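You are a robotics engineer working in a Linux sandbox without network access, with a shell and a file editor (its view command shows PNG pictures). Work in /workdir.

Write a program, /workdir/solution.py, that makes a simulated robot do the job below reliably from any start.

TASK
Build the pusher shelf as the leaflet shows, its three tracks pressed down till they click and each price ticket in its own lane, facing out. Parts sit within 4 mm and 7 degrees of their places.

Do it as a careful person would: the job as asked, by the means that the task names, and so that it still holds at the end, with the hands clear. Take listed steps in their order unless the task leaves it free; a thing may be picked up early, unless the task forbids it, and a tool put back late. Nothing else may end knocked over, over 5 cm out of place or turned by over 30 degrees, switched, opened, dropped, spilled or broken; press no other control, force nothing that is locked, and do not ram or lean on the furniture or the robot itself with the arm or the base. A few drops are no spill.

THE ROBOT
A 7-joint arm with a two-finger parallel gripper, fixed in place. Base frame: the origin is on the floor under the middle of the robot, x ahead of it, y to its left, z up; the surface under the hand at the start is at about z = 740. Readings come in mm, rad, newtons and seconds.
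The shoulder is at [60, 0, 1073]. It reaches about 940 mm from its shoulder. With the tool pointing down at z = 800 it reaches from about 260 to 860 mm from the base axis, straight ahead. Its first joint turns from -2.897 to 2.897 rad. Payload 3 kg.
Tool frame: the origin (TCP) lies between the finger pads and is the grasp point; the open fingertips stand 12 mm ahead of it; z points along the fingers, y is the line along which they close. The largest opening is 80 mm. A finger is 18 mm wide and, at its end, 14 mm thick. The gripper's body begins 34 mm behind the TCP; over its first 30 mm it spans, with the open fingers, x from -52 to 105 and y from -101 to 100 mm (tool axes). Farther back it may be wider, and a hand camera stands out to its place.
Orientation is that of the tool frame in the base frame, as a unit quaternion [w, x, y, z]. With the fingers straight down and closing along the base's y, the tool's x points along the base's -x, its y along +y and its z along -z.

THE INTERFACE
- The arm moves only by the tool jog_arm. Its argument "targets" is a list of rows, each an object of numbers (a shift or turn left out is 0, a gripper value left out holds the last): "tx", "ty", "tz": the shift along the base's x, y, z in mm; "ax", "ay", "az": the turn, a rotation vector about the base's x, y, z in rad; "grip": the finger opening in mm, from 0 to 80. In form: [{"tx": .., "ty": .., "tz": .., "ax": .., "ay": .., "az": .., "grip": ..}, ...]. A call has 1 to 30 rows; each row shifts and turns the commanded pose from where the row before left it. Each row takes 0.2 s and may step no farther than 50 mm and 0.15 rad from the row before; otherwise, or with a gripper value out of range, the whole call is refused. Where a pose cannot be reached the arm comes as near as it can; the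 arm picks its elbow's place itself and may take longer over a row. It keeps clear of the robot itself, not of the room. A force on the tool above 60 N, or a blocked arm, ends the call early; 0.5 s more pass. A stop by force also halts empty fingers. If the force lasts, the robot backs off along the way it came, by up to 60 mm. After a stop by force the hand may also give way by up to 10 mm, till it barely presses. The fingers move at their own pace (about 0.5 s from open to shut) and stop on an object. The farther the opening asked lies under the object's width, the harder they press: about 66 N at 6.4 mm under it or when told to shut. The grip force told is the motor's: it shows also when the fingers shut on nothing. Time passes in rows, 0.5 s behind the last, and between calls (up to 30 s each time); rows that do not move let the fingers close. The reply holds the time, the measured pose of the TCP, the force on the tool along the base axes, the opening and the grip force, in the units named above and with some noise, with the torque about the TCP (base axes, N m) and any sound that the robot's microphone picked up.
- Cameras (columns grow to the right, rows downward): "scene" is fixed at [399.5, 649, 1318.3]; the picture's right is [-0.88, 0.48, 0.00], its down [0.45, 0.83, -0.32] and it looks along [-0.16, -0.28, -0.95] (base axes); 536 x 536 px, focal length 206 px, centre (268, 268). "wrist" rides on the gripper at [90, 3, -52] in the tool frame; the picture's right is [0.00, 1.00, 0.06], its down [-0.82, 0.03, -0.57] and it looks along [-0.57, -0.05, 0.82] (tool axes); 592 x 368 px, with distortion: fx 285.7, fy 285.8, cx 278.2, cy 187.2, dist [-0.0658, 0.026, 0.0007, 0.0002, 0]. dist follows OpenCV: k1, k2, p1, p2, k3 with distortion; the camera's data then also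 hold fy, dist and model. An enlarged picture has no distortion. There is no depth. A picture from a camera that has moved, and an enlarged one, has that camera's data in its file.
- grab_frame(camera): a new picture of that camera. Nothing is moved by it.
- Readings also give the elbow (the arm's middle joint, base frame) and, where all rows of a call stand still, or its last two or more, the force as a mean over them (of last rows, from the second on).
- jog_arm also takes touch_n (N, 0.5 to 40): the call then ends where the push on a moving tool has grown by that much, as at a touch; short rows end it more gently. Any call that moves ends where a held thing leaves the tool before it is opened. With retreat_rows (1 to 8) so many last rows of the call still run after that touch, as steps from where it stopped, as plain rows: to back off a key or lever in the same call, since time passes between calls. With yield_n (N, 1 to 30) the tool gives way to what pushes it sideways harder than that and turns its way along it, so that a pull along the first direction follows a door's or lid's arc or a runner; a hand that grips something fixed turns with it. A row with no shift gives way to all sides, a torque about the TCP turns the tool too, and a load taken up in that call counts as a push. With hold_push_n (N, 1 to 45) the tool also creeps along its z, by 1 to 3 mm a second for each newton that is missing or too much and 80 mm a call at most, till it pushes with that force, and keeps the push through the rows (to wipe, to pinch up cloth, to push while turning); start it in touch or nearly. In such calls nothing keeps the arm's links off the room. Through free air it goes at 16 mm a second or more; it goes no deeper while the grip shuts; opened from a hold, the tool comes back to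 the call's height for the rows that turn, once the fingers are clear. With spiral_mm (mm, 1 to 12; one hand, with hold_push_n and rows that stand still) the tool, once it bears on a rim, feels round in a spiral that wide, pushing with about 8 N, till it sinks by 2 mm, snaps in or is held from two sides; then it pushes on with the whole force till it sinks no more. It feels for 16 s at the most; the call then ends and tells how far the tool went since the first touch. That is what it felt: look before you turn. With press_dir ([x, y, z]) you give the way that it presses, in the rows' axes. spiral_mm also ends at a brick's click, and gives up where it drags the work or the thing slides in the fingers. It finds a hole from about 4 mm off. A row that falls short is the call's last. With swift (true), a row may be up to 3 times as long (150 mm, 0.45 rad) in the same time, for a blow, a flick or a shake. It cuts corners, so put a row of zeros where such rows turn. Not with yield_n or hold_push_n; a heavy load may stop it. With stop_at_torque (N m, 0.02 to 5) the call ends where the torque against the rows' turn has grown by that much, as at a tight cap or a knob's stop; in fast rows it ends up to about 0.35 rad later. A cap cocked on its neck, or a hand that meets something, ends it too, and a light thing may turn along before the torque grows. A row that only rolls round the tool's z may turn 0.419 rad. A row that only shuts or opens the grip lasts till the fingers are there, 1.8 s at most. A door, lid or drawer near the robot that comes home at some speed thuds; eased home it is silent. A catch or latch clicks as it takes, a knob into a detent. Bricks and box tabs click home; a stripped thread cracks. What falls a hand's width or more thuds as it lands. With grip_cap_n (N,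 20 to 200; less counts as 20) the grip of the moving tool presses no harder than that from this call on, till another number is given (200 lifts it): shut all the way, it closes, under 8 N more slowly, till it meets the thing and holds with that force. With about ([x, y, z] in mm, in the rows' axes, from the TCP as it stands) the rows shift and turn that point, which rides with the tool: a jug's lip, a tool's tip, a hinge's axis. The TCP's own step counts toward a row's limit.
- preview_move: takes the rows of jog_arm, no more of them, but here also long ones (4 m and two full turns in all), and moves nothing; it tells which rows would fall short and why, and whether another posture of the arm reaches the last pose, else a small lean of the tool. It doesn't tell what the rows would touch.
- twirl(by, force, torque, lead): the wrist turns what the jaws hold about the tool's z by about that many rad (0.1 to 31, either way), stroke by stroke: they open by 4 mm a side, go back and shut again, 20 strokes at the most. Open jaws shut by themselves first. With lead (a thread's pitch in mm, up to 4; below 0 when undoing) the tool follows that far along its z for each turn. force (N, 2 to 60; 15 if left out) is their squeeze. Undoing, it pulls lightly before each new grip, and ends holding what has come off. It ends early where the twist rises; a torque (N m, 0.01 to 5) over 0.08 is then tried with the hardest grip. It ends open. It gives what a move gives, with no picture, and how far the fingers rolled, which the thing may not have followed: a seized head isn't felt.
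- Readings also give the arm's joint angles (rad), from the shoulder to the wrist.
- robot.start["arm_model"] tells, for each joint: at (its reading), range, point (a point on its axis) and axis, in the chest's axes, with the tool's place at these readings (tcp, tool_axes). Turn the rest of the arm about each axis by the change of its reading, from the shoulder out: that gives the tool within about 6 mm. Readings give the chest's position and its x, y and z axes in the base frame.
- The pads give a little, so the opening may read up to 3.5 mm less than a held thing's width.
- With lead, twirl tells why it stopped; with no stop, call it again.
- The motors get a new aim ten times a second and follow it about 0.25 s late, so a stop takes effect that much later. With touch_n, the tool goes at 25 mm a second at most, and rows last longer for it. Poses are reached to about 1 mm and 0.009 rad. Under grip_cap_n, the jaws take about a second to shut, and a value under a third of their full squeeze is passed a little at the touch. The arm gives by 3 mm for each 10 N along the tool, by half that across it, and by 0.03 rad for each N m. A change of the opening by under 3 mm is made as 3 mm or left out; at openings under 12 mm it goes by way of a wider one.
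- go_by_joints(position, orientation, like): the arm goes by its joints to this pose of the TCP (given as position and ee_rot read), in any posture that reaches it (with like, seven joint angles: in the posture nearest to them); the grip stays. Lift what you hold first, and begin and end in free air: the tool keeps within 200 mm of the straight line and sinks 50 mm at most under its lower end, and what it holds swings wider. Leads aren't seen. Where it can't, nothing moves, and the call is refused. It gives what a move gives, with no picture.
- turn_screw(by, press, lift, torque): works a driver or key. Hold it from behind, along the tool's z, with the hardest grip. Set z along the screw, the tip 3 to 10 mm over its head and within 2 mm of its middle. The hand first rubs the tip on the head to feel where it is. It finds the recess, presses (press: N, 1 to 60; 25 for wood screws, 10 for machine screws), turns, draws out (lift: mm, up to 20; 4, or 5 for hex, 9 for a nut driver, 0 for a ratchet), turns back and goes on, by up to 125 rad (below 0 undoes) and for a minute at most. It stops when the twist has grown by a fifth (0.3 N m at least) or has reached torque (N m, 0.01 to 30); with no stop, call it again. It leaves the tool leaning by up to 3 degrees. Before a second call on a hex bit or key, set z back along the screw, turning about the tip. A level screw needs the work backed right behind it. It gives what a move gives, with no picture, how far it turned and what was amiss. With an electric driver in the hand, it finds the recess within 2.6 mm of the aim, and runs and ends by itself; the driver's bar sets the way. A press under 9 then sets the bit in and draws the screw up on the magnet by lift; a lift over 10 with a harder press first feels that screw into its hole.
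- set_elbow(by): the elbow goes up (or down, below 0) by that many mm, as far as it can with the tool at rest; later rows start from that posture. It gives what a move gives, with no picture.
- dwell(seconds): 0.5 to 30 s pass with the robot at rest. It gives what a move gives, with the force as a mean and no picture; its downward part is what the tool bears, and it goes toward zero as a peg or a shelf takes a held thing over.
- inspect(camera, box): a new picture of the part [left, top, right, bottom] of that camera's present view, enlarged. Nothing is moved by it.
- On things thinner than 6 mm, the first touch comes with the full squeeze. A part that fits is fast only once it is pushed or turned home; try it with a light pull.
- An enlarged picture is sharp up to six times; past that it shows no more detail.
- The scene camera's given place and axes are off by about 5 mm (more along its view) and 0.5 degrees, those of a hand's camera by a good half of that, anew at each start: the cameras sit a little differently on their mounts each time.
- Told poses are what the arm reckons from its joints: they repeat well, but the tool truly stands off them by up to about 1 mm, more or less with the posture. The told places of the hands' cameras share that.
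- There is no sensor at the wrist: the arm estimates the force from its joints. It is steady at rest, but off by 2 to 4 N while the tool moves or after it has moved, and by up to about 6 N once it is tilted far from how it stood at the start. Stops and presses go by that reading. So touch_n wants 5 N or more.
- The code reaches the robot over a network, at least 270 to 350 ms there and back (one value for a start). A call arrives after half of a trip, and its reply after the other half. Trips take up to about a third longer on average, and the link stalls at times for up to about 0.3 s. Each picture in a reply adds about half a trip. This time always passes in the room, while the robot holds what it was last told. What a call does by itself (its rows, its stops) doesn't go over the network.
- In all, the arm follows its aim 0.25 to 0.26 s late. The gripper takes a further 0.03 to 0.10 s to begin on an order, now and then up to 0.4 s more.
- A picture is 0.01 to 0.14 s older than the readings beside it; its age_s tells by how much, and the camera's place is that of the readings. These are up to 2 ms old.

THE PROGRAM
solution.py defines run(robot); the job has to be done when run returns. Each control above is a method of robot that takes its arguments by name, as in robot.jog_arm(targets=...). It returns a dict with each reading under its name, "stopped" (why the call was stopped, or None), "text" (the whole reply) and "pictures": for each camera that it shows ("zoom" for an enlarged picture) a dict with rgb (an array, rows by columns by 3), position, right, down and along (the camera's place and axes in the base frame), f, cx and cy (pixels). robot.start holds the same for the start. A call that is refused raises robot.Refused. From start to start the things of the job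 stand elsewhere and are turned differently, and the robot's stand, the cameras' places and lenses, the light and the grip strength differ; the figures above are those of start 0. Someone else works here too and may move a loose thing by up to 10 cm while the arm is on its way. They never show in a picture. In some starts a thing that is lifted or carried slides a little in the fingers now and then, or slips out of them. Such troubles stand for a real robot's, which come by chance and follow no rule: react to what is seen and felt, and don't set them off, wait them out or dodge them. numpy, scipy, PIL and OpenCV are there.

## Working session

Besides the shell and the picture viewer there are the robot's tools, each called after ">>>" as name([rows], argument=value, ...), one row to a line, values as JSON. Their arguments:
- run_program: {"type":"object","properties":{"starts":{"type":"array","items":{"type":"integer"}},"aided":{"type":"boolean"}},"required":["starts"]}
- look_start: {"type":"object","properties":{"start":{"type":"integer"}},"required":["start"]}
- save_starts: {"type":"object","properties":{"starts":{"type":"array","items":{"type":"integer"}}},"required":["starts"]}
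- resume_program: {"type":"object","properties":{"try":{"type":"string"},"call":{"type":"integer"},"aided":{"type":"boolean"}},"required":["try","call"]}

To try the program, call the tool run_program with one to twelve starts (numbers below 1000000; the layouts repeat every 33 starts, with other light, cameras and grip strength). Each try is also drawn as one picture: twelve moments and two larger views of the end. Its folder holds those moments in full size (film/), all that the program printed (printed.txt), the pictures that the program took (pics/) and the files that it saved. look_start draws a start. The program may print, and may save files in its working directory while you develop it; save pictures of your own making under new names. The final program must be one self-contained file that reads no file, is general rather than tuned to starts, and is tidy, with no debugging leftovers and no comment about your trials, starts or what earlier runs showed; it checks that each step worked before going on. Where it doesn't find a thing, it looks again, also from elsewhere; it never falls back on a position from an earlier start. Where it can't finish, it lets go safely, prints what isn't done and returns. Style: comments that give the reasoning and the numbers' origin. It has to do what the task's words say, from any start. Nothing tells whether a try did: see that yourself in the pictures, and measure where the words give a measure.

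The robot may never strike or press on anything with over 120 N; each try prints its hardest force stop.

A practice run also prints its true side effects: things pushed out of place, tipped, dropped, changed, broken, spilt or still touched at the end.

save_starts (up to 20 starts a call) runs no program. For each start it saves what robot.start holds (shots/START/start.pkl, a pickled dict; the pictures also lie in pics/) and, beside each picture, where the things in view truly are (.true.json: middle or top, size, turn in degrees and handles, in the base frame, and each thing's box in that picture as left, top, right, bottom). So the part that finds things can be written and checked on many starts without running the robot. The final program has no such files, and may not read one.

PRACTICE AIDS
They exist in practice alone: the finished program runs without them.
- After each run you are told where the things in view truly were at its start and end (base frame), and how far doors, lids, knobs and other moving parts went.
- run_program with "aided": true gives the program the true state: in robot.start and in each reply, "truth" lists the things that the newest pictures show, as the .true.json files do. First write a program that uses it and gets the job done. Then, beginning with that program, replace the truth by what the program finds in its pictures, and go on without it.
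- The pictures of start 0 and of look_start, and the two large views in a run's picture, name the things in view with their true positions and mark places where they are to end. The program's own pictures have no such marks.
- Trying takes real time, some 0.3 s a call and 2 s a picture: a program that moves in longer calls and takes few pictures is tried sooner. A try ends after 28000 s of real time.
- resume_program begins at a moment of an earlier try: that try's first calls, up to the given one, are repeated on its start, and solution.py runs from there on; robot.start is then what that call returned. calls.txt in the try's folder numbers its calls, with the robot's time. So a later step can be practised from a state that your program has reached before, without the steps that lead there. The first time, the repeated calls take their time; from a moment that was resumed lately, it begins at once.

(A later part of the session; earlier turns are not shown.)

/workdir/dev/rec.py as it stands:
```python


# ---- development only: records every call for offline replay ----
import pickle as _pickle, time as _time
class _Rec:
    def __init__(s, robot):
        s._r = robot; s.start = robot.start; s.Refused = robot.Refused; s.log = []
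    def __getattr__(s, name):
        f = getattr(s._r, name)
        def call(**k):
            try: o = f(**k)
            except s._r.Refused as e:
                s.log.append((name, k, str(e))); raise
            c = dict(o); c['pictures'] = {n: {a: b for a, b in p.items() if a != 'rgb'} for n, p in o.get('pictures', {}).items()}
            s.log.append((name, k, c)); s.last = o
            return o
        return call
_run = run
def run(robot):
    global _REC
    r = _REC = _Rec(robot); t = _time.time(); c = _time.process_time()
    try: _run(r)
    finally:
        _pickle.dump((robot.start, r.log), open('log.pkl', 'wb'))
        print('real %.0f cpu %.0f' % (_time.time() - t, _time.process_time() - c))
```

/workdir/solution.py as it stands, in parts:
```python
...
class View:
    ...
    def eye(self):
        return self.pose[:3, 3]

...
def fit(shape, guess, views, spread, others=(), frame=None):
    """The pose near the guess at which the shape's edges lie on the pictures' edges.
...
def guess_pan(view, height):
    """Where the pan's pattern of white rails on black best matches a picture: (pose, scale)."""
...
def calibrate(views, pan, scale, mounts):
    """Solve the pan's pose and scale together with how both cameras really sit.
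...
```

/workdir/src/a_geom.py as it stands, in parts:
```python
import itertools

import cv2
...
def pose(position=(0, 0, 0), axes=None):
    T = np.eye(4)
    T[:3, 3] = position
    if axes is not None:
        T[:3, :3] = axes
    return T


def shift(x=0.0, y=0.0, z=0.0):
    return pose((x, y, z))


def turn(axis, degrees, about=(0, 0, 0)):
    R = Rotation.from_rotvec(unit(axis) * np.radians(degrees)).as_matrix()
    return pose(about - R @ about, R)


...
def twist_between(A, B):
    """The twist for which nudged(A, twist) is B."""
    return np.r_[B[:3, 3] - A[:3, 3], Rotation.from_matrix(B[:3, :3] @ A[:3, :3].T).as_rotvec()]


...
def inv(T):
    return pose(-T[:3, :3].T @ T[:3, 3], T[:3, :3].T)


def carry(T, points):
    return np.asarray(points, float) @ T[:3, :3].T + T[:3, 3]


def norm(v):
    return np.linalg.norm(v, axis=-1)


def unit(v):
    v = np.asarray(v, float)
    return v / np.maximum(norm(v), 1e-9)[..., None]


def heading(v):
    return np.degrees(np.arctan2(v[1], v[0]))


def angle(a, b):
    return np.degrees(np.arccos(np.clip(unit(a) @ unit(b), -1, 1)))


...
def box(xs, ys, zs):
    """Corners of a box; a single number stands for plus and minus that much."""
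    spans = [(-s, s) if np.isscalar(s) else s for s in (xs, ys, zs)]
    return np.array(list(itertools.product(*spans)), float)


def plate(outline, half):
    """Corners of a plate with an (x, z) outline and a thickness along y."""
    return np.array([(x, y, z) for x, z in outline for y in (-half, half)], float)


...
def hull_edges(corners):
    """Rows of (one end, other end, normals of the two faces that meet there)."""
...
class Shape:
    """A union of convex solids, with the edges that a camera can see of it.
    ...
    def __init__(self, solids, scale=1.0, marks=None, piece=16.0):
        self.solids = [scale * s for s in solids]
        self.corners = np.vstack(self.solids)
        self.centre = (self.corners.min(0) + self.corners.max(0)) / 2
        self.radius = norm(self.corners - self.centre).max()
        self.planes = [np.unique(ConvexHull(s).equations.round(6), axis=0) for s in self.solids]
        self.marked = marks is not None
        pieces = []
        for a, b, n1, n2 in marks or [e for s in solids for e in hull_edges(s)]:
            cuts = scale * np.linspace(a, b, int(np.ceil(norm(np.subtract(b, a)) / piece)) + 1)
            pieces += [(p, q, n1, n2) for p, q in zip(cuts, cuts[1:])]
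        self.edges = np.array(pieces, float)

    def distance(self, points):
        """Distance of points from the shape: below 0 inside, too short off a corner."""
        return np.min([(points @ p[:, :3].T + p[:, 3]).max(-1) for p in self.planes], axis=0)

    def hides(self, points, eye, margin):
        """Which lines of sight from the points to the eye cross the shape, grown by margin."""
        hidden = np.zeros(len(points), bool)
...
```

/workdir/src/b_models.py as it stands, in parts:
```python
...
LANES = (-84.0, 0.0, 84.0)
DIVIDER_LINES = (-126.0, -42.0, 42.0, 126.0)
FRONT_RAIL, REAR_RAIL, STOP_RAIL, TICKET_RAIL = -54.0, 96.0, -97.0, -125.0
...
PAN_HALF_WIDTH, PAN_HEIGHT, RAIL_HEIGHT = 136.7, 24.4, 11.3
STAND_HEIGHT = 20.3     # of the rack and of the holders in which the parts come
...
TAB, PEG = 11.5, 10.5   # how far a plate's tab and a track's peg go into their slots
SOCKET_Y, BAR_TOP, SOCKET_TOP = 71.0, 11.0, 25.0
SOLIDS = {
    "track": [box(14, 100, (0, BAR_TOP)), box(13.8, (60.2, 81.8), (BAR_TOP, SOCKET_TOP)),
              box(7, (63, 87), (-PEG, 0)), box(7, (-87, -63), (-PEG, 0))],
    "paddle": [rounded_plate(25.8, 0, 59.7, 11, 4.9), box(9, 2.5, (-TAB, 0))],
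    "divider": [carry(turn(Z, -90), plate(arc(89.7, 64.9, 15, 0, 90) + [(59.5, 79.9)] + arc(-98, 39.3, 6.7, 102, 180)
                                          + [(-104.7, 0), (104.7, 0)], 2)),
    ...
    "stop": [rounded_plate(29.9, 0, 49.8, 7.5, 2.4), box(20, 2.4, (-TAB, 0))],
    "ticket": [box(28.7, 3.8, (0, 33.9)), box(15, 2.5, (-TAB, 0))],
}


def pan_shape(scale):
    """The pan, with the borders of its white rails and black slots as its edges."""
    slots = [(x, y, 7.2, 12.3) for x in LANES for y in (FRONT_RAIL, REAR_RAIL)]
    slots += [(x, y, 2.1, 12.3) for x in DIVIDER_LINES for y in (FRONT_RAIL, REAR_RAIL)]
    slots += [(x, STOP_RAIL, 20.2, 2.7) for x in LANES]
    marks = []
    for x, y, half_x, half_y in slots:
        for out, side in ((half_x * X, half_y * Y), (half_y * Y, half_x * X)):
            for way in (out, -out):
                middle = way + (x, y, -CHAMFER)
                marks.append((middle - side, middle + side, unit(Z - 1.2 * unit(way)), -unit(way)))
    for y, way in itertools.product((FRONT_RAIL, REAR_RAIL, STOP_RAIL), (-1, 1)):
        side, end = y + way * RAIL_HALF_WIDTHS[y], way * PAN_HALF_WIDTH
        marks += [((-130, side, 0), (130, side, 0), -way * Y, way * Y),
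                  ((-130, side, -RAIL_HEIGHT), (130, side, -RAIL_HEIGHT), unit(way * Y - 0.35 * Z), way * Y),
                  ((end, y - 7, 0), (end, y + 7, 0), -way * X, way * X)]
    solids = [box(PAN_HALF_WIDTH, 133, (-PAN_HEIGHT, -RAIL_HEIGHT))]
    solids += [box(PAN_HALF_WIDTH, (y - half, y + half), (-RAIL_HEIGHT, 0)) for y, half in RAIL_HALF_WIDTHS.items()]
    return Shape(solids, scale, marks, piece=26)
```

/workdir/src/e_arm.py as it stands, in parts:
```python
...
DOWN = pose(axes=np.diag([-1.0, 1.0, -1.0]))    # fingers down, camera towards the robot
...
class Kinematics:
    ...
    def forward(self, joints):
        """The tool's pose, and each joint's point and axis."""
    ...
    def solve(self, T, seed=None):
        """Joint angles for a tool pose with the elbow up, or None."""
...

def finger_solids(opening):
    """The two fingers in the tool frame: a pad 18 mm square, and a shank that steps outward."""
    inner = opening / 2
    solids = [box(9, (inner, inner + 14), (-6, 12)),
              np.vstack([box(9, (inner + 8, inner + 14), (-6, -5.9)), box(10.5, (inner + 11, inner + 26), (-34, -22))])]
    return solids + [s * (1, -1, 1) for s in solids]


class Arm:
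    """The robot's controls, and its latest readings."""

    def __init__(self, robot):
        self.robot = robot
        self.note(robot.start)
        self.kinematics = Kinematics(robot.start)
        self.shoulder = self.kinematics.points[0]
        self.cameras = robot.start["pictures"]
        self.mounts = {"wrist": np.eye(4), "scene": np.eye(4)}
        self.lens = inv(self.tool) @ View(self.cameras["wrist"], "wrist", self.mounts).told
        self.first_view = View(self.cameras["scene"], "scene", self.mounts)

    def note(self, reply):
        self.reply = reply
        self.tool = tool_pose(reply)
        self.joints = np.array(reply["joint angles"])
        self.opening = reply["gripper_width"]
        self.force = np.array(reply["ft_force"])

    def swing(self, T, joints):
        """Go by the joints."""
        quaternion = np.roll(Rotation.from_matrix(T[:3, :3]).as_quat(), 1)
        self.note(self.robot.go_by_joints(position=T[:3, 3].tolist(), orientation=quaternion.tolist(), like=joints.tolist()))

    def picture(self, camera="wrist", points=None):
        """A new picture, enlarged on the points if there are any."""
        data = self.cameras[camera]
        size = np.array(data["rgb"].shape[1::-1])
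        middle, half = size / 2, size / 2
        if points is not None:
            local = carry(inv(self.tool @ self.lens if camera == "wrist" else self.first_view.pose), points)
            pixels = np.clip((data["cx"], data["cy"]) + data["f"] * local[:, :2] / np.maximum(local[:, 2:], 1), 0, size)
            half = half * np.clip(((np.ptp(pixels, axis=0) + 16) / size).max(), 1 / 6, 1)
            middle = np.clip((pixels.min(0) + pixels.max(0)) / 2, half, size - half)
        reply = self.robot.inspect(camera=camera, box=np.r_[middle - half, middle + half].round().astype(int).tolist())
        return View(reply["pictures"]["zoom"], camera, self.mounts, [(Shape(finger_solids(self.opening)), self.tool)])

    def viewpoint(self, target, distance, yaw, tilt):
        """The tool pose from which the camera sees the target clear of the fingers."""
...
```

```bash
cd /workdir; python3 - <<'E'
import re
p='src/a_geom.py'; s=open(p).read()
s=s.replace("""        self.edges = np.array(pieces, float)
""","""        self.edges = np.array(pieces, float)

    @functools.cached_property
    def skeleton(self):
        \"\"\"Points along all edges, closer together than the thinnest part is thick.\"\"\"
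        return np.vstack([np.linspace(a, b, int(norm(b - a) / 3.5) + 2)
                          for solid in self.solids for a, b, _, _ in hull_edges(solid)])
""")
s=s.replace("import itertools\n","import functools\nimport itertools\n")
s=s.rstrip('\n')+'''


def gap(one, other, enough=30.0):
    """The room between two (shape, pose) pairs, up to `enough`; below 0 where they overlap."""
    for (a, A), (b, B) in ((one, other), (other, one)):
        T = inv(B) @ A
        if norm(carry(T, a.centre) - b.centre) > a.radius + b.radius + max(enough, 0):
            break
        points = carry(T, a.skeleton)
        near = np.all(abs(points - b.centre) < np.ptp(b.corners, axis=0) / 2 + max(enough, 0), axis=1)
        if near.any():
            enough = min(enough, b.distance(points[near]).min())
    return enough


'''
open(p,'w').write(s)

p='src/b_models.py'; s=open(p).read()
s=s.replace('''    "ticket": [box(28.7, 3.8, (0, 33.9)), box(15, 2.5, (-TAB, 0))],
''','''    "ticket": [box(28.7, 3.8, (0, 33.9)), box(15, 2.5, (-TAB, 0))],
    # The rack has its first divider at the origin; a third of a holder lies under each plate.
    "rack": [box((-20, 283), 100, (-STAND_HEIGHT, -RAIL_HEIGHT)),
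             box((-20, 283), (57, 93), (-RAIL_HEIGHT, 0)), box((-20, 283), (-93, -57), (-RAIL_HEIGHT, 0))],
    "holder": [box(46, 27, (-STAND_HEIGHT, 0))],
''')
s=s.replace('''

def pan_shape''','''
# Where the leaflet has each kind of part on the pan, in the order of its steps.
MIDWAY = (FRONT_RAIL + REAR_RAIL) / 2
PLACES = {
    "track": [(x, MIDWAY, 0) for x in LANES],
    "paddle": [(x, MIDWAY + SOCKET_Y, SOCKET_TOP) for x in LANES],
    "divider": [(x, MIDWAY, 0) for x in DIVIDER_LINES],
    "stop": [(x, STOP_RAIL, 0) for x in LANES],
    "ticket": [(x, TICKET_RAIL, 0) for x in LANES],
}


def pan_shape''',1)
open(p,'w').write(s)

p='src/e_arm.py'; s=open(p).read()
a=s.index('def finger_solids'); b=s.index('class Arm:')
s=s[:a]+'''@functools.lru_cache(None)
def fingers(opening):
    """The two fingers in the tool frame: a pad 18 mm square, and a shank that steps outward."""
    inner = opening / 2
    solids = [box(9, (inner, inner + 14), (-6, 12)),
              np.vstack([box(9, (inner + 8, inner + 14), (-6, -5.9)), box(10.5, (inner + 11, inner + 26), (-34, -22))])]
    return Shape(solids + [s * (1, -1, 1) for s in solids])


def hand_shape(lens):
    """The hand behind the fingers: body, the black box on its back, wrist, camera and its stalk."""
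    camera = carry(lens, box(15, 15, (-30, -3)))
    return Shape([np.vstack([box(20, 101, (-40, -34)), box(32, 104, (-130, -92))]),
                  box((-53, -28), 17, (-82, -45)), box(45, (-90, 45), (-160, -108)), camera,
                  np.vstack([box((28, 32), 6, (-100, -88)), camera.mean(0) + box(2, 6, 6)])])


'''+s[b:]
s=s.replace("[(Shape(finger_solids(self.opening)), self.tool)]","[(fingers(round(self.opening)), self.tool)]")
s=s.replace('''        self.first_view =''','''        self.hand = hand_shape(self.lens)
        self.first_view =''')
s=s.replace('''    def picture(self''','''    def glide(self, T, step=30.0, **options):
        """Go straight, by `step` mm a row. Tells whether nothing stopped the tool."""
        twist = twist_between(self.tool, T)
        count = int(max(norm(twist[:3]) / step, norm(twist[3:]) / 0.1)) + 1
        row = dict(zip(("tx", "ty", "tz", "ax", "ay", "az"), (twist / count).tolist()))
        for done in range(0, count, 30):
            self.note(self.robot.jog_arm(targets=[row] * min(30, count - done), **options))
            if self.reply["stopped"]:
                return False
        return True

    def grip(self, opening):
        self.note(self.robot.jog_arm(targets=[{"grip": float(np.clip(opening, 0, 80))}]))

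    def picture(self''')
open(p,'w').write(s)
E
cat > src/f_plan.py <<'E'
# ----------------------------------------------------------------------------
# Grasps, and planning how a part gets to its place
# ----------------------------------------------------------------------------

class Grasp:
    """A tool pose in a part's frame, the width held there, and how much it is disliked."""

    def __init__(self, pad, pointing, closing, width, cost):
        # The middle of the pads lies 3 mm ahead of the TCP.
        self.pose = pose(pad - 3 * pointing, np.column_stack([np.cross(closing, pointing), closing, pointing]))
        self.width, self.cost = width, cost


def grasps_for(kind, scale):
    """All ways to hold a part.

    The tool may lean about the line along which it closes without tilting the
    part. That extends its reach, and turns a part that lies on its side upright.
    """
    grasps = []

    def add(on_face, pointing, closing, width, leans, depth, cost=0.0):
        """Come in through a face of the part, till the pads' foremost corner is `depth` past it."""
        for lean, side in itertools.product(leans, (1, -1)):
            corner = 9 * (abs(np.cos(np.radians(lean))) + abs(np.sin(np.radians(lean))))
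            pad = scale * np.array(on_face, float) + (depth - corner) * pointing
            grasps.append(Grasp(pad, turn(closing, lean)[:3, :3] @ pointing, side * closing, scale * width, cost))

    leans = (0, 12, -12, 24, -24, 36, -36, 48, -48)
    top = SOLIDS[kind][0][:, 2].max()
    if kind == "track":
        for y in (0, 20, -20, 40, -40, -60, -85):
            # Between the rails the fingertips can reach below the bar, over a rail they can't.
            add((0, y, top), -Z, X, 28, leans, scale * top + 4, abs(y) / 50)
            add((0, y, top), -Z, X, 28, leans, scale * top - 2, abs(y) / 50 + 1)
        add((0, SOCKET_Y, SOCKET_TOP), -Z, X, 27.6, leans, 19, 1.5)
        # Only the socket can be held along the track, as it takes to roll the track over.
        socket_depth = scale * (SOCKET_TOP - BAR_TOP) - 1.5
        add((0, SOCKET_Y, SOCKET_TOP), -Z, Y, 21.6, (0, 10, -10, 20, -20, 30, -30, 35, -35, 40, -40, 45, -45, 50, -50, 55, -55,
                                                     70, -70, 90, -90), socket_depth, 2)
        for side in (1, -1):
            for y in (0, 20, -20, 42, -45):
                add((14 * side, y, top / 2), -side * X, Z, top, leans, 19, abs(y) / 50)
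                add((14 * side, y, top / 2), -side * X, Z, top, leans, 13, abs(y) / 50 + 1)
            add((14 * side, -75, (top - PEG) / 2), -side * X, Z, top + PEG, leans, 21, 2)
            add((14 * side, 73, (SOCKET_TOP - PEG) / 2), -side * X, Z, SOCKET_TOP + PEG, leans, 21, 2)
    elif kind == "divider":
        # Its top slopes by 0.21; its weight acts 10 mm ahead of its middle.
        for y in (-10, -35, 15, -60, 40):
            add((0, y, top - 0.21 * (y + 60)), -Z, X, 4, leans[:7], 21, abs(y + 10) / 40)
    else:
        width, thickness, _ = np.ptp(SOLIDS[kind][0], axis=0)
        # Held by its narrow sides, under the rounded corners, a plate faces the hand's camera.
        add((0, 0, top), -Z, X, width, leans, {"paddle": 28, "stop": 25, "ticket": 20}[kind])
        add((0, 0, top), -Z, Y, thickness, leans[:5], 16, 3)
    return grasps


class Part:
    def __init__(self, kind, shape, T, colour=None):
        self.kind, self.shape, self.pose, self.colour = kind, shape, T, colour
        self.place = None   # its place in the pan's frame, once it has been seen to sit there

    @property
    def body(self):
        return self.shape, self.pose

    @property
    def centre(self):
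        return carry(self.pose, self.shape.centre)

    def __str__(self):
        return f"{self.colour} {self.kind}" if self.kind == "ticket" else self.kind


class Bench:
    """What is known to stand on the table."""

    def __init__(self, pan, scale):
        self.pan, self.scale = pan, scale
        self.table = pan[2, 3] - scale * PAN_HEIGHT
        self.pan_shape = pan_shape(scale)
        self.shapes = {kind: Shape(solids, scale) for kind, solids in SOLIDS.items()}
        self.parts, self.fixtures = [], []

    def loose(self, but=None):
        return [part.body for part in self.parts if part is not but]

    def bodies(self, but=None):
        return [(self.pan_shape, self.pan), *self.fixtures, *self.loose(but)]

    def room(self, body, but=None, enough=30.0):
        """How far a body is from the table and from all that stands on it."""
        enough = min(enough, carry(body[1], body[0].corners)[:, 2].min() - self.table)
        for other in self.bodies(but):
            if enough > -2:
                enough = gap(body, other, enough)
        return enough


class Planner:
    PLAY = 3.0      # the least that the fingers stand off a part, each side

    def __init__(self, arm, bench):
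        self.arm, self.bench = arm, bench
        self.grasps = {kind: grasps_for(kind, bench.scale) for kind in PLACES}

    def arm_room(self, joints, but=None):
        """How far the wrist and forearm, taken as balls of 55 mm, are from everything."""
        tool, points, axes = self.arm.kinematics.forward(joints)
        elbow, wrist = points[3], points[5]
        balls = np.array([carry(tool, -207 * Z), wrist + 60 * axes[5], wrist - 60 * axes[5], *np.linspace(wrist, elbow, 6)])
        rooms = [shape.distance(carry(inv(T), balls)).min() for shape, T in self.bench.bodies(but)]
        return min(*rooms, balls[:, 2].min() - self.bench.table) - 55

    def strain(self, part, T, grasp):
        """What it costs to have the hand round the part at pose T; infinite where it can't be.

        Nothing on the table overhangs, so where the hand has room it can also
        come straight down and go straight up.
        """
        tool = T @ grasp.pose
        joints = self.arm.kinematics.solve(tool)
        if joints is None or gap((self.arm.hand, tool), (part.shape, T), 3) < 2:
            return np.inf
        finger_room = self.bench.room((fingers(round(grasp.width + 2 * self.PLAY)), tool), part, 5)
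        if finger_room < 1:
            return np.inf
        hand_room = self.bench.room((self.arm.hand, tool), part, 12)
        if hand_room < 2.5 or self.arm_room(joints, part) < 8:
            return np.inf
        if self.arm.kinematics.solve(shift(z=70) @ tool, joints) is None:
            return np.inf
        slack = min((joints - self.arm.kinematics.low).min(), (self.arm.kinematics.high - joints).min())
        return (5 - finger_room) / 4 + (12 - hand_room) / 5 + 8 * max(0, 0.25 - slack)

    def best_carry(self, part, starts, ends, shunned=()):
        """The cheapest (cost, grasp, start, end) over lists of (pose, cost so far), or None."""
        options = []
        for grasp in self.grasps[part.kind]:
            tilts = [[angle((T @ grasp.pose)[:3, 2], -Z) for T, _ in poses] for poses in (starts, ends)]
            for (i, a), (j, b) in itertools.product(*map(enumerate, tilts)):
                if max(a, b) < 62:
                    cost = grasp.cost + 3 * shunned.count(grasp) + (a / 30) ** 2 + (b / 30) ** 2
                    options.append((cost + starts[i][1] + ends[j][1], grasp, i, j))
        at_start = functools.cache(lambda i, grasp: self.strain(part, starts[i][0], grasp))
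        at_end = functools.cache(lambda j, grasp: self.strain(part, ends[j][0], grasp))
        best = (np.inf,)
        for cost, grasp, i, j in sorted(options, key=lambda option: option[0]):
            if cost < best[0] and cost + at_start(i, grasp) < best[0]:
                total = cost + at_start(i, grasp) + at_end(j, grasp)
                best = min(best, (total, grasp, i, j), key=lambda option: option[0])
        return best if best[0] < np.inf else None

    def rests(self, part, goals):
        """Poses in which a part can be put down to take it anew, as (pose, cost)."""
        if part.kind != "track":
            return [(goal @ turn(Z, 180), 0) for goal, _ in goals]
        # A track lies on both rails, on the flats between their slots: on a side, or on its pegs.
        scale, poses = self.bench.scale, []
        lies = [shift(z=14 * scale) @ turn(Y, roll) @ shift(z=-scale * BAR_TOP / 2) for roll in (90, -90)]
        for x, yaw, lie in itertools.product((-107, -61, -23, 23, 61, 107), (0, 180), [*lies, shift(z=scale * PEG)]):
            T = self.bench.pan @ shift(scale * x, scale * MIDWAY) @ turn(Z, yaw) @ lie
            if self.bench.room((part.shape, shift(z=6) @ T), part) > 5:
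                poses.append((T, yaw / 360))
        return poses

    def next_carry(self, part, goals, shunned):
        """(cost, grasp, pose, number of the goal or None) for the part's next move, or None."""
        here = [(part.pose, 0)]
        direct = self.best_carry(part, here, goals, shunned)
        if direct:
            return direct[0], direct[1], goals[direct[3]][0], direct[3]
        onward = [(T, self.best_carry(part, [(T, cost)], goals)) for T, cost in self.rests(part, goals)]
        rests = [(T, way[0]) for T, way in onward if way]
        first = self.best_carry(part, here, rests, shunned)
        return first and (first[0], first[1], rests[first[3]][0], None)


E
cat > dev/exp1.py <<'E'
np.set_printoptions(precision=2,suppress=True,linewidth=190)
def tw(A,B): return twist_between(np.eye(4),inv(A)@B)*[1,1,1,57.3,57.3,57.3]
def look(arm, target, distance, yaw, tilt, points=None):
    out = unit((target - arm.shoulder) * (1, 1, 0))
    for lean in (0, 8, 16, 24, 32, 40):
        T = turn(np.cross(out, Z), lean, target) @ arm.viewpoint(target, distance, heading(out) + yaw, tilt)
        q = arm.kinematics.solve(T)
        if q is not None:
            try: arm.swing(T, q)
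            except arm.robot.Refused as e: continue
            return arm.picture('wrist', points)
def truth_parts(truth,bench):
    parts=[]
    for t in truth:
        kind=t['name'].split()[-1]; sh=bench.shapes[kind]
        T=pose(t['centre'])@turn(Z,t['yaw'])@turn(Y,-t['tilt'])@pose(-sh.centre)
        parts.append(Part(kind,sh,T,{'chuck':'red','round':'blue','lean':'green'}.get(t['name'].split()[0])))
    return parts
def run(robot):
    arm = Arm(robot)
    _, pan, scale = guess_pan(arm.first_view, 765)
    c = pan[:3, 3]; corners = carry(pan, box(170, 170, (0, 0)))
    views = [look(arm, c, d, yaw, tilt, corners) for d, yaw, tilt in ((470, 0, 20), (280, -90, 0), (260, 0, 10), (300, 90, 15))]
    _, pan, scale = guess_pan(views[0], 765)
    pan, scale = calibrate(views, pan, scale, arm.mounts); print(scale*210)
    bench=Bench(pan,scale); bench.parts=truth_parts(robot.start['truth'],bench); pl=Planner(arm,bench)
    d0=bench.parts[0]; bench.fixtures=[(bench.shapes['rack'],d0.pose)]+[(bench.shapes['holder'],p.pose) for p in bench.parts if p.kind in('paddle','stop','ticket')]
    H=bench.table+260
    def at(T,z): return shift(z=z-T[2,3])@T
    def travel(T):
        if arm.tool[2,3]<H-30: arm.glide(at(arm.tool,H))
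        arm.swing(at(T,H),arm.kinematics.solve(at(T,H)))
    def say(n): print('   ',n,arm.reply['stopped'],'F',arm.force,'w',arm.opening,arm.reply['finger_force'],[l for l in arm.reply['text'].split('\n') if 'sound' in l or 'click' in l or 'thud' in l])
    for kind in PLACES:
        free=list(range(len(PLACES[kind])))
        for part in sorted([p for p in bench.parts if p.kind==kind],key=lambda p:p.pose[2,2]):
            if part.pose[2,2]<.5:
                vs=[look(arm,part.centre,300,y,0,part.centre+box(110,110,10)) for y in (0,70)]
                fs=[fit(part.shape,part.pose@turn(Y,a,part.shape.centre),vs,(4,4,2,1,1,3),bench.bodies(part)) for a in (0,180)]
                print([f.quality for f in fs]); part.pose=max(fs,key=lambda f:f.quality).pose
            for leg in range(3):
                idx=free if kind!='ticket' else [['red','blue','green'].index(part.colour)]
                t=_time.process_time()
                plan=pl.next_carry(part,[(bench.pan@pose(scale*np.array(PLACES[kind][i])),0) for i in idx],[])
                if not plan: print('no plan',part); break
                cost,g,dest,gi=plan; tool=part.pose@g.pose; place=inv(bench.pan)@dest
                print(part,'cost %.1f w %.1f'%(cost,g.width),g.pose[:3,3],g.pose[:3,2],gi,'%.1fs'%(_time.process_time()-t))
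                travel(tool); arm.grip(max(14,g.width+8)); arm.glide(shift(z=65)@tool)
                f=fit(part.shape,part.pose,[arm.picture('wrist',carry(part.pose,part.shape.corners))],(3,3,.7,.7,.7,2),bench.bodies(part))
                print('    hover %.2f'%f.quality,tw(part.pose,f.pose)); part.pose=f.pose; tool=part.pose@g.pose
                arm.glide(shift(z=35)@tool); arm.glide(tool,5,touch_n=10); e=tw(tool,arm.tool); arm.grip(0); say(f'grip {e}')
                held=inv(arm.tool)@part.pose
                arm.glide(shift(z=20)@arm.tool,4)
                up=shift(z=scale*TAB+6)
                travel(dest@inv(held)); arm.glide(shift(z=50)@dest@inv(held));arm.glide(up@dest@inv(held),8)
                v=arm.picture()
                f=fit(part.shape,arm.tool@held,[v],(3,1,3,1.5,4,1.5),bench.bodies(part),arm.tool)
                print('    inhand %.2f'%f.quality,tw(inv(held),inv(f.pose)@arm.tool),'w',arm.opening); held=inv(arm.tool)@f.pose; part.pose=f.pose
                f=fit(bench.pan_shape,bench.pan,[v],(2,2,.3,.02,.02,.7),bench.loose()); print('    pan %.2f %d'%(f.quality,f.amount),tw(dest,f.pose@place)); dest=f.pose@place
                aim=dest@inv(held)
                arm.glide(shift(z=scale*TAB+3)@aim); e=tw(shift(z=scale*TAB+3)@aim,arm.tool)
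                arm.glide(shift(z=-3)@aim,1.5,touch_n=10); say(f'ins {e} -> {tw(dest,arm.tool@held)}')
                arm.grip(max(14,g.width+7)); arm.glide(shift(z=90)@arm.tool,20)
                v=arm.picture(); part.pose=dest
                f=fit(bench.pan_shape,bench.pan,[v],(2,2,.3,.02,.02,.7),bench.loose()); dest=f.pose@place; bench.pan=f.pose
                f=fit(part.shape,dest,[v],(2,2,5,2,2,2),bench.bodies(part)); print('    placed %.2f'%f.quality,tw(dest,f.pose)); part.pose=f.pose
                if gi is not None:
                    free.remove(idx[gi])
                    if kind=='track':
                        T=dest@shift(z=scale*BAR_TOP+12)@DOWN
                        if arm.kinematics.solve(T) is None: T=T@turn(Z,180)
                        travel(T); arm.grip(0); arm.glide(shift(z=15)@T)
                        for n in (10,20,35):
                            arm.glide(shift(z=-14)@T,1.5,touch_n=n); say(f'press {n} {tw(T,arm.tool)[2]:.1f}')
                        if not free: print(arm.reply['text'])
                        arm.glide(shift(z=60)@T); part.pose=dest
                    break
    arm.picture('scene')
E
cat src/[a-f]_*.py dev/exp1.py dev/rec.py > solution.py
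```

```text
(no output)
```

>>> run_program(starts=[1], aided=true)

```text
start 1: the program ran to its end; ended at 635 s after 341 calls; force stops 0; side effects: none; picture: runs/009_start1/film.png
truly, at the start (base frame, mm): lane divider middle [606.0, 327.0, 797.0], turned 102.0 degrees; lane divider middle [598.0, 361.0, 797.0], turned 102.0 degrees; lane divider middle [591.0, 396.0, 797.0], turned 102.0 degrees; lane divider middle [583.0, 430.0, 797.0], turned 102.0 degrees; pusher paddle middle [539.0, -139.0, 788.0], turned -72.0 degrees; pusher paddle middle [566.0, -224.0, 788.0], turned 107.0 degrees; pusher paddle middle [593.0, -309.0, 788.0], turned 107.0 degrees; lane stop middle [800.0, -282.0, 782.0], turned 84.0 degrees; lane stop middle [809.0, -194.0, 782.0], turned -96.0 degrees; lane stop middle [818.0, -105.0, 782.0], turned -96.0 degrees; chuck price ticket middle [712.0, -167.0, 774.0], turned -90.0 degrees; round price ticket middle [712.0, -78.0, 774.0], turned -90.0 degrees; lean price ticket middle [712.0, -256.0, 774.0], turned -90.0 degrees; pusher track middle [573.0, 480.0, 769.0], turned 102.0 degrees; pusher track middle [561.0, 534.0, 769.0], turned 102.0 degrees; pusher track middle [456.0, 632.0, 756.0], turned -68.0 degrees
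truly, at the end (base frame, mm): lane divider middle [636.0, 253.0, 801.0], turned -77.0 degrees; lane divider middle [656.0, 171.0, 801.0], turned -77.0 degrees; lane divider middle [674.0, 88.0, 801.0], turned -77.0 degrees; lane divider middle [694.0, 5.0, 801.0], turned -77.0 degrees; pusher paddle middle [677.0, 213.0, 789.0], turned -70.0 degrees; pusher paddle middle [734.0, 145.0, 815.0], turned -77.0 degrees; pusher paddle middle [753.0, 62.0, 815.0], turned -76.0 degrees; lane stop middle [567.0, 20.0, 786.0], turned -77.0 degrees; lane stop middle [549.0, 102.0, 786.0], turned -78.0 degrees; lane stop middle [772.0, -127.0, 766.0], turned -42.0 degrees; chuck price ticket middle [506.0, 162.0, 771.0], turned -86.0 degrees; round price ticket middle [712.0, -78.0, 774.0], turned -90.0 degrees; lean price ticket middle [539.0, 13.0, 771.0], turned -78.0 degrees; pusher track middle [665.0, 129.0, 773.0], turned -77.0 degrees; pusher track middle [646.0, 212.0, 773.0], turned -77.0 degrees; pusher track middle [684.0, 46.0, 773.0], turned -77.0 degrees
 as much as was asked; the commanded pose now lies on the row's line, as far along as the tool got F [ 1.6 -2.3  0.5] w 4.4 32.3 []
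    placed 0.85 [ 0.02 -0.74  0.14 -0.78  0.02  0.9 ]
stop cost 4.1 w 4.9 [ 0.    0.   46.35] [ 0.  0. -1.] 1 0.1s
    hover 0.88 [-0.64 -1.27 -0.03 -0.02  0.   -0.12]
    grip [ 0.2  -0.35  0.06  0.28 -0.34 -0.12] None F [-1.4  0.1  1.1] w 4.4 31.5 []
    inhand 0.80 [-1.35  0.51 -0.21  0.25 -0.    0.42] w 4.2
    pan 0.95 17 [ 0.64 -0.2  -0.02  0.   -0.   -0.1 ]
    ins [ 0.4   0.06 -0.44 -0.03  0.08 -0.53] -> [-0.49 -0.08  7.66 -0.24 -0.13 -0.04] stopped in row 10: the force on the tool changed by as much as was asked; the commanded pose now lies on the row's line, as far along as the tool got F [0.6 0.5 2. ] w 4.2 32.1 []
    placed 0.84 [ 0.16 -0.02 -0.23 -0.29  0.01 -0.95]
stop cost 4.2 w 4.9 [ 0.    0.   46.35] [ 0.  0. -1.] 0 0.1s
    hover 0.93 [ 2.54 -0.79 -0.17 -0.12  0.   -0.08]
    grip [-0.3   0.48  0.72  0.11 -0.16 -0.17] None F [-0.8 -0.1  1.5] w 4.4 31.6 []
    inhand 0.64 [-1.36 -0.43 -0.3  -0.92 -0.88 -0.4 ] w 0.0
    pan 0.96 10 [ 1.04 -0.43 -0.02  0.   -0.    0.07]
    ins [-0.24  0.38 -0.32  0.39  0.12  0.25] -> [ 0.29 -0.54 -3.33 -0.13 -0.4  -0.25] None F [-0.3 -0.4  1.7] w 0.0 23.7 []
    placed 0.70 [ 0.14  4.82  0.33  0.32 -0.01  1.  ]
red ticket cost 0.3 w 58.0 [ 0.   -0.62 27.88] [ 0.    0.21 -0.98] 0 0.0s
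    hover 0.74 [-1.53 -3.55 -0.34  0.07  0.1  -0.43]
    grip [ 0.05 -0.28  0.31 -0.05  0.14  0.14] None F [ 0.3 -0.2  1.5] w 58.0 32.6 []
    inhand 0.88 [ 0.9   0.99  2.12 -0.52  1.19 -0.37] w 5.8
    pan 0.16 9 [ 0.06 -0.36 -0.01  0.   -0.    0.06]
    ins [-0.02  0.26 -0.11 -0.2  -0.12  0.05] -> [-0.09 -0.04 -2.26 -0.26 -0.1  -0.04] None F [-0.3 -0.5  3.1] w 0.0 23.4 []
    placed 0.77 [ 2.08 -0.14 -5.08  0.15  0.51  0.49]
no plan blue ticket
green ticket cost 0.3 w 58.0 [ 0.   -0.62 27.88] [ 0.    0.21 -0.98] 0 0.0s
    hover 0.62 [-0.63 -0.36 -0.16  0.05  0.21 -1.67]
    grip [ 0.14 -0.14  0.69 -0.21 -0.01 -0.17] None F [-0.7 -0.5  1.1] w 58.7 31.6 []
    inhand 0.87 [-1.43 -0.46 -3.6  -0.16  3.19  0.54] w 58.7
    pan 0.39 7 [-0.71 -3.33 -0.15  0.   -0.   -0.  ]
    ins [0.6  0.56 0.66 0.2  0.13 0.09] -> [-0.05  0.26 10.48 -0.12 -0.07 -0.11] stopped in row 7: the force on the tool changed by as much as was asked; the commanded pose now lies on the row's line, as far along as the tool got F [-0.5 -0.5  1.7] w 58.7 31.8 []
    placed 0.59 [ 0.12  1.07 -3.96 -0.11  0.28 -0.2 ]
real 471 cpu 13
```

```bash
cd /workdir && wc -l src/* dev/*.py && cat src/a_geom.py src/b_models.py
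```

```text
  175 src/a_geom.py
   64 src/b_models.py
  190 src/c_fit.py
   59 src/d_find.py
  148 src/e_arm.py
  179 src/f_plan.py
   27 dev/collect.py
  578 dev/core0.py
   51 dev/dims.py
   55 dev/dims2.py
   78 dev/exp1.py
   16 dev/g.py
   30 dev/meas.py
   16 dev/mont.py
   28 dev/ortho.py
   25 dev/rec.py
   22 dev/replay.py
   15 dev/survey.py
   20 dev/t_cal.py
   23 dev/t_cal2.py
   17 dev/t_pan.py
   13 dev/truths.py
   25 dev/viz.py
   44 dev/xlib.py
 1898 total
import functools
import itertools

import cv2
import numpy as np
from scipy.ndimage import maximum_filter1d
from scipy.optimize import least_squares
from scipy.spatial import ConvexHull
from scipy.spatial.transform import Rotation

# ----------------------------------------------------------------------------
# Poses: 4 x 4 matrices, lengths in mm. Angles are in degrees, except in
# rotation vectors and joint readings.
# ----------------------------------------------------------------------------

X, Y, Z = np.eye(3)


def pose(position=(0, 0, 0), axes=None):
    T = np.eye(4)
    T[:3, 3] = position
    if axes is not None:
        T[:3, :3] = axes
    return T


def shift(x=0.0, y=0.0, z=0.0):
    return pose((x, y, z))


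def turn(axis, degrees, about=(0, 0, 0)):
    R = Rotation.from_rotvec(unit(axis) * np.radians(degrees)).as_matrix()
    return pose(about - R @ about, R)


def from_twist(twist):
    return pose(twist[:3], Rotation.from_rotvec(twist[3:]).as_matrix())


def nudged(T, twist):
    """T shifted and turned about its own origin, along the outer frame's axes."""
    return pose(T[:3, 3] + twist[:3], Rotation.from_rotvec(twist[3:]).as_matrix() @ T[:3, :3])


def twist_between(A, B):
    """The twist for which nudged(A, twist) is B."""
    return np.r_[B[:3, 3] - A[:3, 3], Rotation.from_matrix(B[:3, :3] @ A[:3, :3].T).as_rotvec()]


def apart(A, B):
    """Distance and angle between two poses."""
    twist = twist_between(A, B)
    return norm(twist[:3]), np.degrees(norm(twist[3:]))


def inv(T):
    return pose(-T[:3, :3].T @ T[:3, 3], T[:3, :3].T)


def carry(T, points):
    return np.asarray(points, float) @ T[:3, :3].T + T[:3, 3]


def norm(v):
    return np.linalg.norm(v, axis=-1)


def unit(v):
    v = np.asarray(v, float)
    return v / np.maximum(norm(v), 1e-9)[..., None]


def heading(v):
    return np.degrees(np.arctan2(v[1], v[0]))


def angle(a, b):
    return np.degrees(np.arccos(np.clip(unit(a) @ unit(b), -1, 1)))


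# ----------------------------------------------------------------------------
# Shapes
# ----------------------------------------------------------------------------

def box(xs, ys, zs):
    """Corners of a box; a single number stands for plus and minus that much."""
    spans = [(-s, s) if np.isscalar(s) else s for s in (xs, ys, zs)]
    return np.array(list(itertools.product(*spans)), float)


def plate(outline, half):
    """Corners of a plate with an (x, z) outline and a thickness along y."""
    return np.array([(x, y, z) for x, z in outline for y in (-half, half)], float)


def arc(x, z, radius, start, end):
    a = np.radians(np.linspace(start, end, 4))
    return list(zip(x + radius * np.cos(a), z + radius * np.sin(a)))


def rounded_plate(half_width, foot, top, radius, half):
    x, z = half_width - radius, top - radius
    corners = arc(x, z, radius, 0, 90) + arc(-x, z, radius, 90, 180)
    return plate(corners + [(-half_width, foot), (half_width, foot)], half)


def hull_edges(corners):
    """Rows of (one end, other end, normals of the two faces that meet there)."""
    hull = ConvexHull(corners)
    normals = hull.equations[:, :3]
    for i, neighbours in enumerate(hull.neighbors):
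        for k, j in enumerate(neighbours):
            if i < j and normals[i] @ normals[j] < 0.9999:
                a, b = corners[np.delete(hull.simplices[i], k)]
                yield a, b, normals[i], normals[j]


class Shape:
    """A union of convex solids, with the edges that a camera can see of it.

    Edges are cut into short pieces, so that a piece may be hidden by itself.
    Where `marks` are given they replace the solids' edges: they are borders of
    white against black, as (end, end, the way they face, the way to the black).
    """

    def __init__(self, solids, scale=1.0, marks=None, piece=16.0):
        self.solids = [scale * s for s in solids]
        self.corners = np.vstack(self.solids)
        self.centre = (self.corners.min(0) + self.corners.max(0)) / 2
        self.radius = norm(self.corners - self.centre).max()
        self.planes = [np.unique(ConvexHull(s).equations.round(6), axis=0) for s in self.solids]
        self.marked = marks is not None
        pieces = []
        for a, b, n1, n2 in marks or [e for s in solids for e in hull_edges(s)]:
            cuts = scale * np.linspace(a, b, int(np.ceil(norm(np.subtract(b, a)) / piece)) + 1)
            pieces += [(p, q, n1, n2) for p, q in zip(cuts, cuts[1:])]
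        self.edges = np.array(pieces, float)

    def skeleton(self):
        """Points along all edges, closer together than the thinnest part is thick."""
        return np.vstack([np.linspace(a, b, int(norm(b - a) / 3.5) + 2)
                          for solid in self.solids for a, b, _, _ in hull_edges(solid)])

    def distance(self, points):
        """Distance of points from the shape: below 0 inside, too short off a corner."""
        return np.min([(points @ p[:, :3].T + p[:, 3]).max(-1) for p in self.planes], axis=0)

    def hides(self, points, eye, margin):
        """Which lines of sight from the points to the eye cross the shape, grown by margin."""
        hidden = np.zeros(len(points), bool)
        for planes in self.planes:
            here = points @ planes[:, :3].T + planes[:, 3] - margin
            there = planes[:, :3] @ eye + planes[:, 3] - margin
            with np.errstate(divide="ignore", invalid="ignore"):
                crossing = here / (here - there)
            enter = np.where(here > 0, np.where(there > 0, 2, crossing), 0).max(1)
            leave = np.where((here <= 0) & (there > 0), crossing, 1).min(1)
            hidden |= enter < leave
        return hidden


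def gap(one, other, enough=30.0):
    """The room between two (shape, pose) pairs, up to `enough`; below 0 where they overlap."""
    for (a, A), (b, B) in ((one, other), (other, one)):
        T = inv(B) @ A
        if norm(carry(T, a.centre) - b.centre) > a.radius + b.radius + max(enough, 0):
            break
        points = carry(T, a.skeleton)
        near = np.all(abs(points - b.centre) < np.ptp(b.corners, axis=0) / 2 + max(enough, 0), axis=1)
        if near.any():
            enough = min(enough, b.distance(points[near]).min())
    return enough


# ----------------------------------------------------------------------------
# The kit, measured by triangulation in enlarged pictures. Its parts share one
# scale, which differs by some percent from kit to kit and is read off the pan.
# Each part's frame lies as the pan's does once the part is in place: x to the
# right, y to the rear, z up from the shoulder on which it sits.
# ----------------------------------------------------------------------------

LANES = (-84.0, 0.0, 84.0)
DIVIDER_LINES = (-126.0, -42.0, 42.0, 126.0)
FRONT_RAIL, REAR_RAIL, STOP_RAIL, TICKET_RAIL = -54.0, 96.0, -97.0, -125.0
RAIL_HALF_WIDTHS = {FRONT_RAIL: 18.1, REAR_RAIL: 18.1, STOP_RAIL: 8.3, TICKET_RAIL: 8.0}
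PAN_HALF_WIDTH, PAN_HEIGHT, RAIL_HEIGHT = 136.7, 24.4, 11.3
STAND_HEIGHT = 20.3     # of the rack and of the holders in which the parts come
CHAMFER = 2.0           # of every slot: the aim has to be better than this
TAB, PEG = 11.5, 10.5   # how far a plate's tab and a track's peg go into their slots
SOCKET_Y, BAR_TOP, SOCKET_TOP = 71.0, 11.0, 25.0

SOLIDS = {
    "track": [box(14, 100, (0, BAR_TOP)), box(13.8, (60.2, 81.8), (BAR_TOP, SOCKET_TOP)),
              box(7, (63, 87), (-PEG, 0)), box(7, (-87, -63), (-PEG, 0))],
    "paddle": [rounded_plate(25.8, 0, 59.7, 11, 4.9), box(9, 2.5, (-TAB, 0))],
    "divider": [carry(turn(Z, -90), plate(arc(89.7, 64.9, 15, 0, 90) + [(59.5, 79.9)] + arc(-98, 39.3, 6.7, 102, 180)
                                          + [(-104.7, 0), (104.7, 0)], 2)),
                box(2, (63, 87), (-TAB, 0)), box(2, (-87, -63), (-TAB, 0))],
    "stop": [rounded_plate(29.9, 0, 49.8, 7.5, 2.4), box(20, 2.4, (-TAB, 0))],
    "ticket": [box(28.7, 3.8, (0, 33.9)), box(15, 2.5, (-TAB, 0))],
    # The rack has its first divider at the origin; a third of a holder lies under each plate.
    "rack": [box((-20, 283), 100, (-STAND_HEIGHT, -RAIL_HEIGHT)),
             box((-20, 283), (57, 93), (-RAIL_HEIGHT, 0)), box((-20, 283), (-93, -57), (-RAIL_HEIGHT, 0))],
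    "holder": [box(46, 27, (-STAND_HEIGHT, 0))],
}

# Where the leaflet has each kind of part on the pan, in the order of its steps.
MIDWAY = (FRONT_RAIL + REAR_RAIL) / 2
PLACES = {
    "track": [(x, MIDWAY, 0) for x in LANES],
    "paddle": [(x, MIDWAY + SOCKET_Y, SOCKET_TOP) for x in LANES],
    "divider": [(x, MIDWAY, 0) for x in DIVIDER_LINES],
    "stop": [(x, STOP_RAIL, 0) for x in LANES],
    "ticket": [(x, TICKET_RAIL, 0) for x in LANES],
}


def pan_shape(scale):
    """The pan, with the borders of its white rails and black slots as its edges."""
    slots = [(x, y, 7.2, 12.3) for x in LANES for y in (FRONT_RAIL, REAR_RAIL)]
    slots += [(x, y, 2.1, 12.3) for x in DIVIDER_LINES for y in (FRONT_RAIL, REAR_RAIL)]
    slots += [(x, STOP_RAIL, 20.2, 2.7) for x in LANES]
    marks = []
    for x, y, half_x, half_y in slots:
        for out, side in ((half_x * X, half_y * Y), (half_y * Y, half_x * X)):
            for way in (out, -out):
                middle = way + (x, y, -CHAMFER)
                marks.append((middle - side, middle + side, unit(Z - 1.2 * unit(way)), -unit(way)))
    for y, way in itertools.product((FRONT_RAIL, REAR_RAIL, STOP_RAIL), (-1, 1)):
        side, end = y + way * RAIL_HALF_WIDTHS[y], way * PAN_HALF_WIDTH
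        marks += [((-130, side, 0), (130, side, 0), -way * Y, way * Y),
                  ((-130, side, -RAIL_HEIGHT), (130, side, -RAIL_HEIGHT), unit(way * Y - 0.35 * Z), way * Y),
                  ((end, y - 7, 0), (end, y + 7, 0), -way * X, way * X)]
    solids = [box(PAN_HALF_WIDTH, 133, (-PAN_HEIGHT, -RAIL_HEIGHT))]
    solids += [box(PAN_HALF_WIDTH, (y - half, y + half), (-RAIL_HEIGHT, 0)) for y, half in RAIL_HALF_WIDTHS.items()]
    return Shape(solids, scale, marks, piece=26)
```

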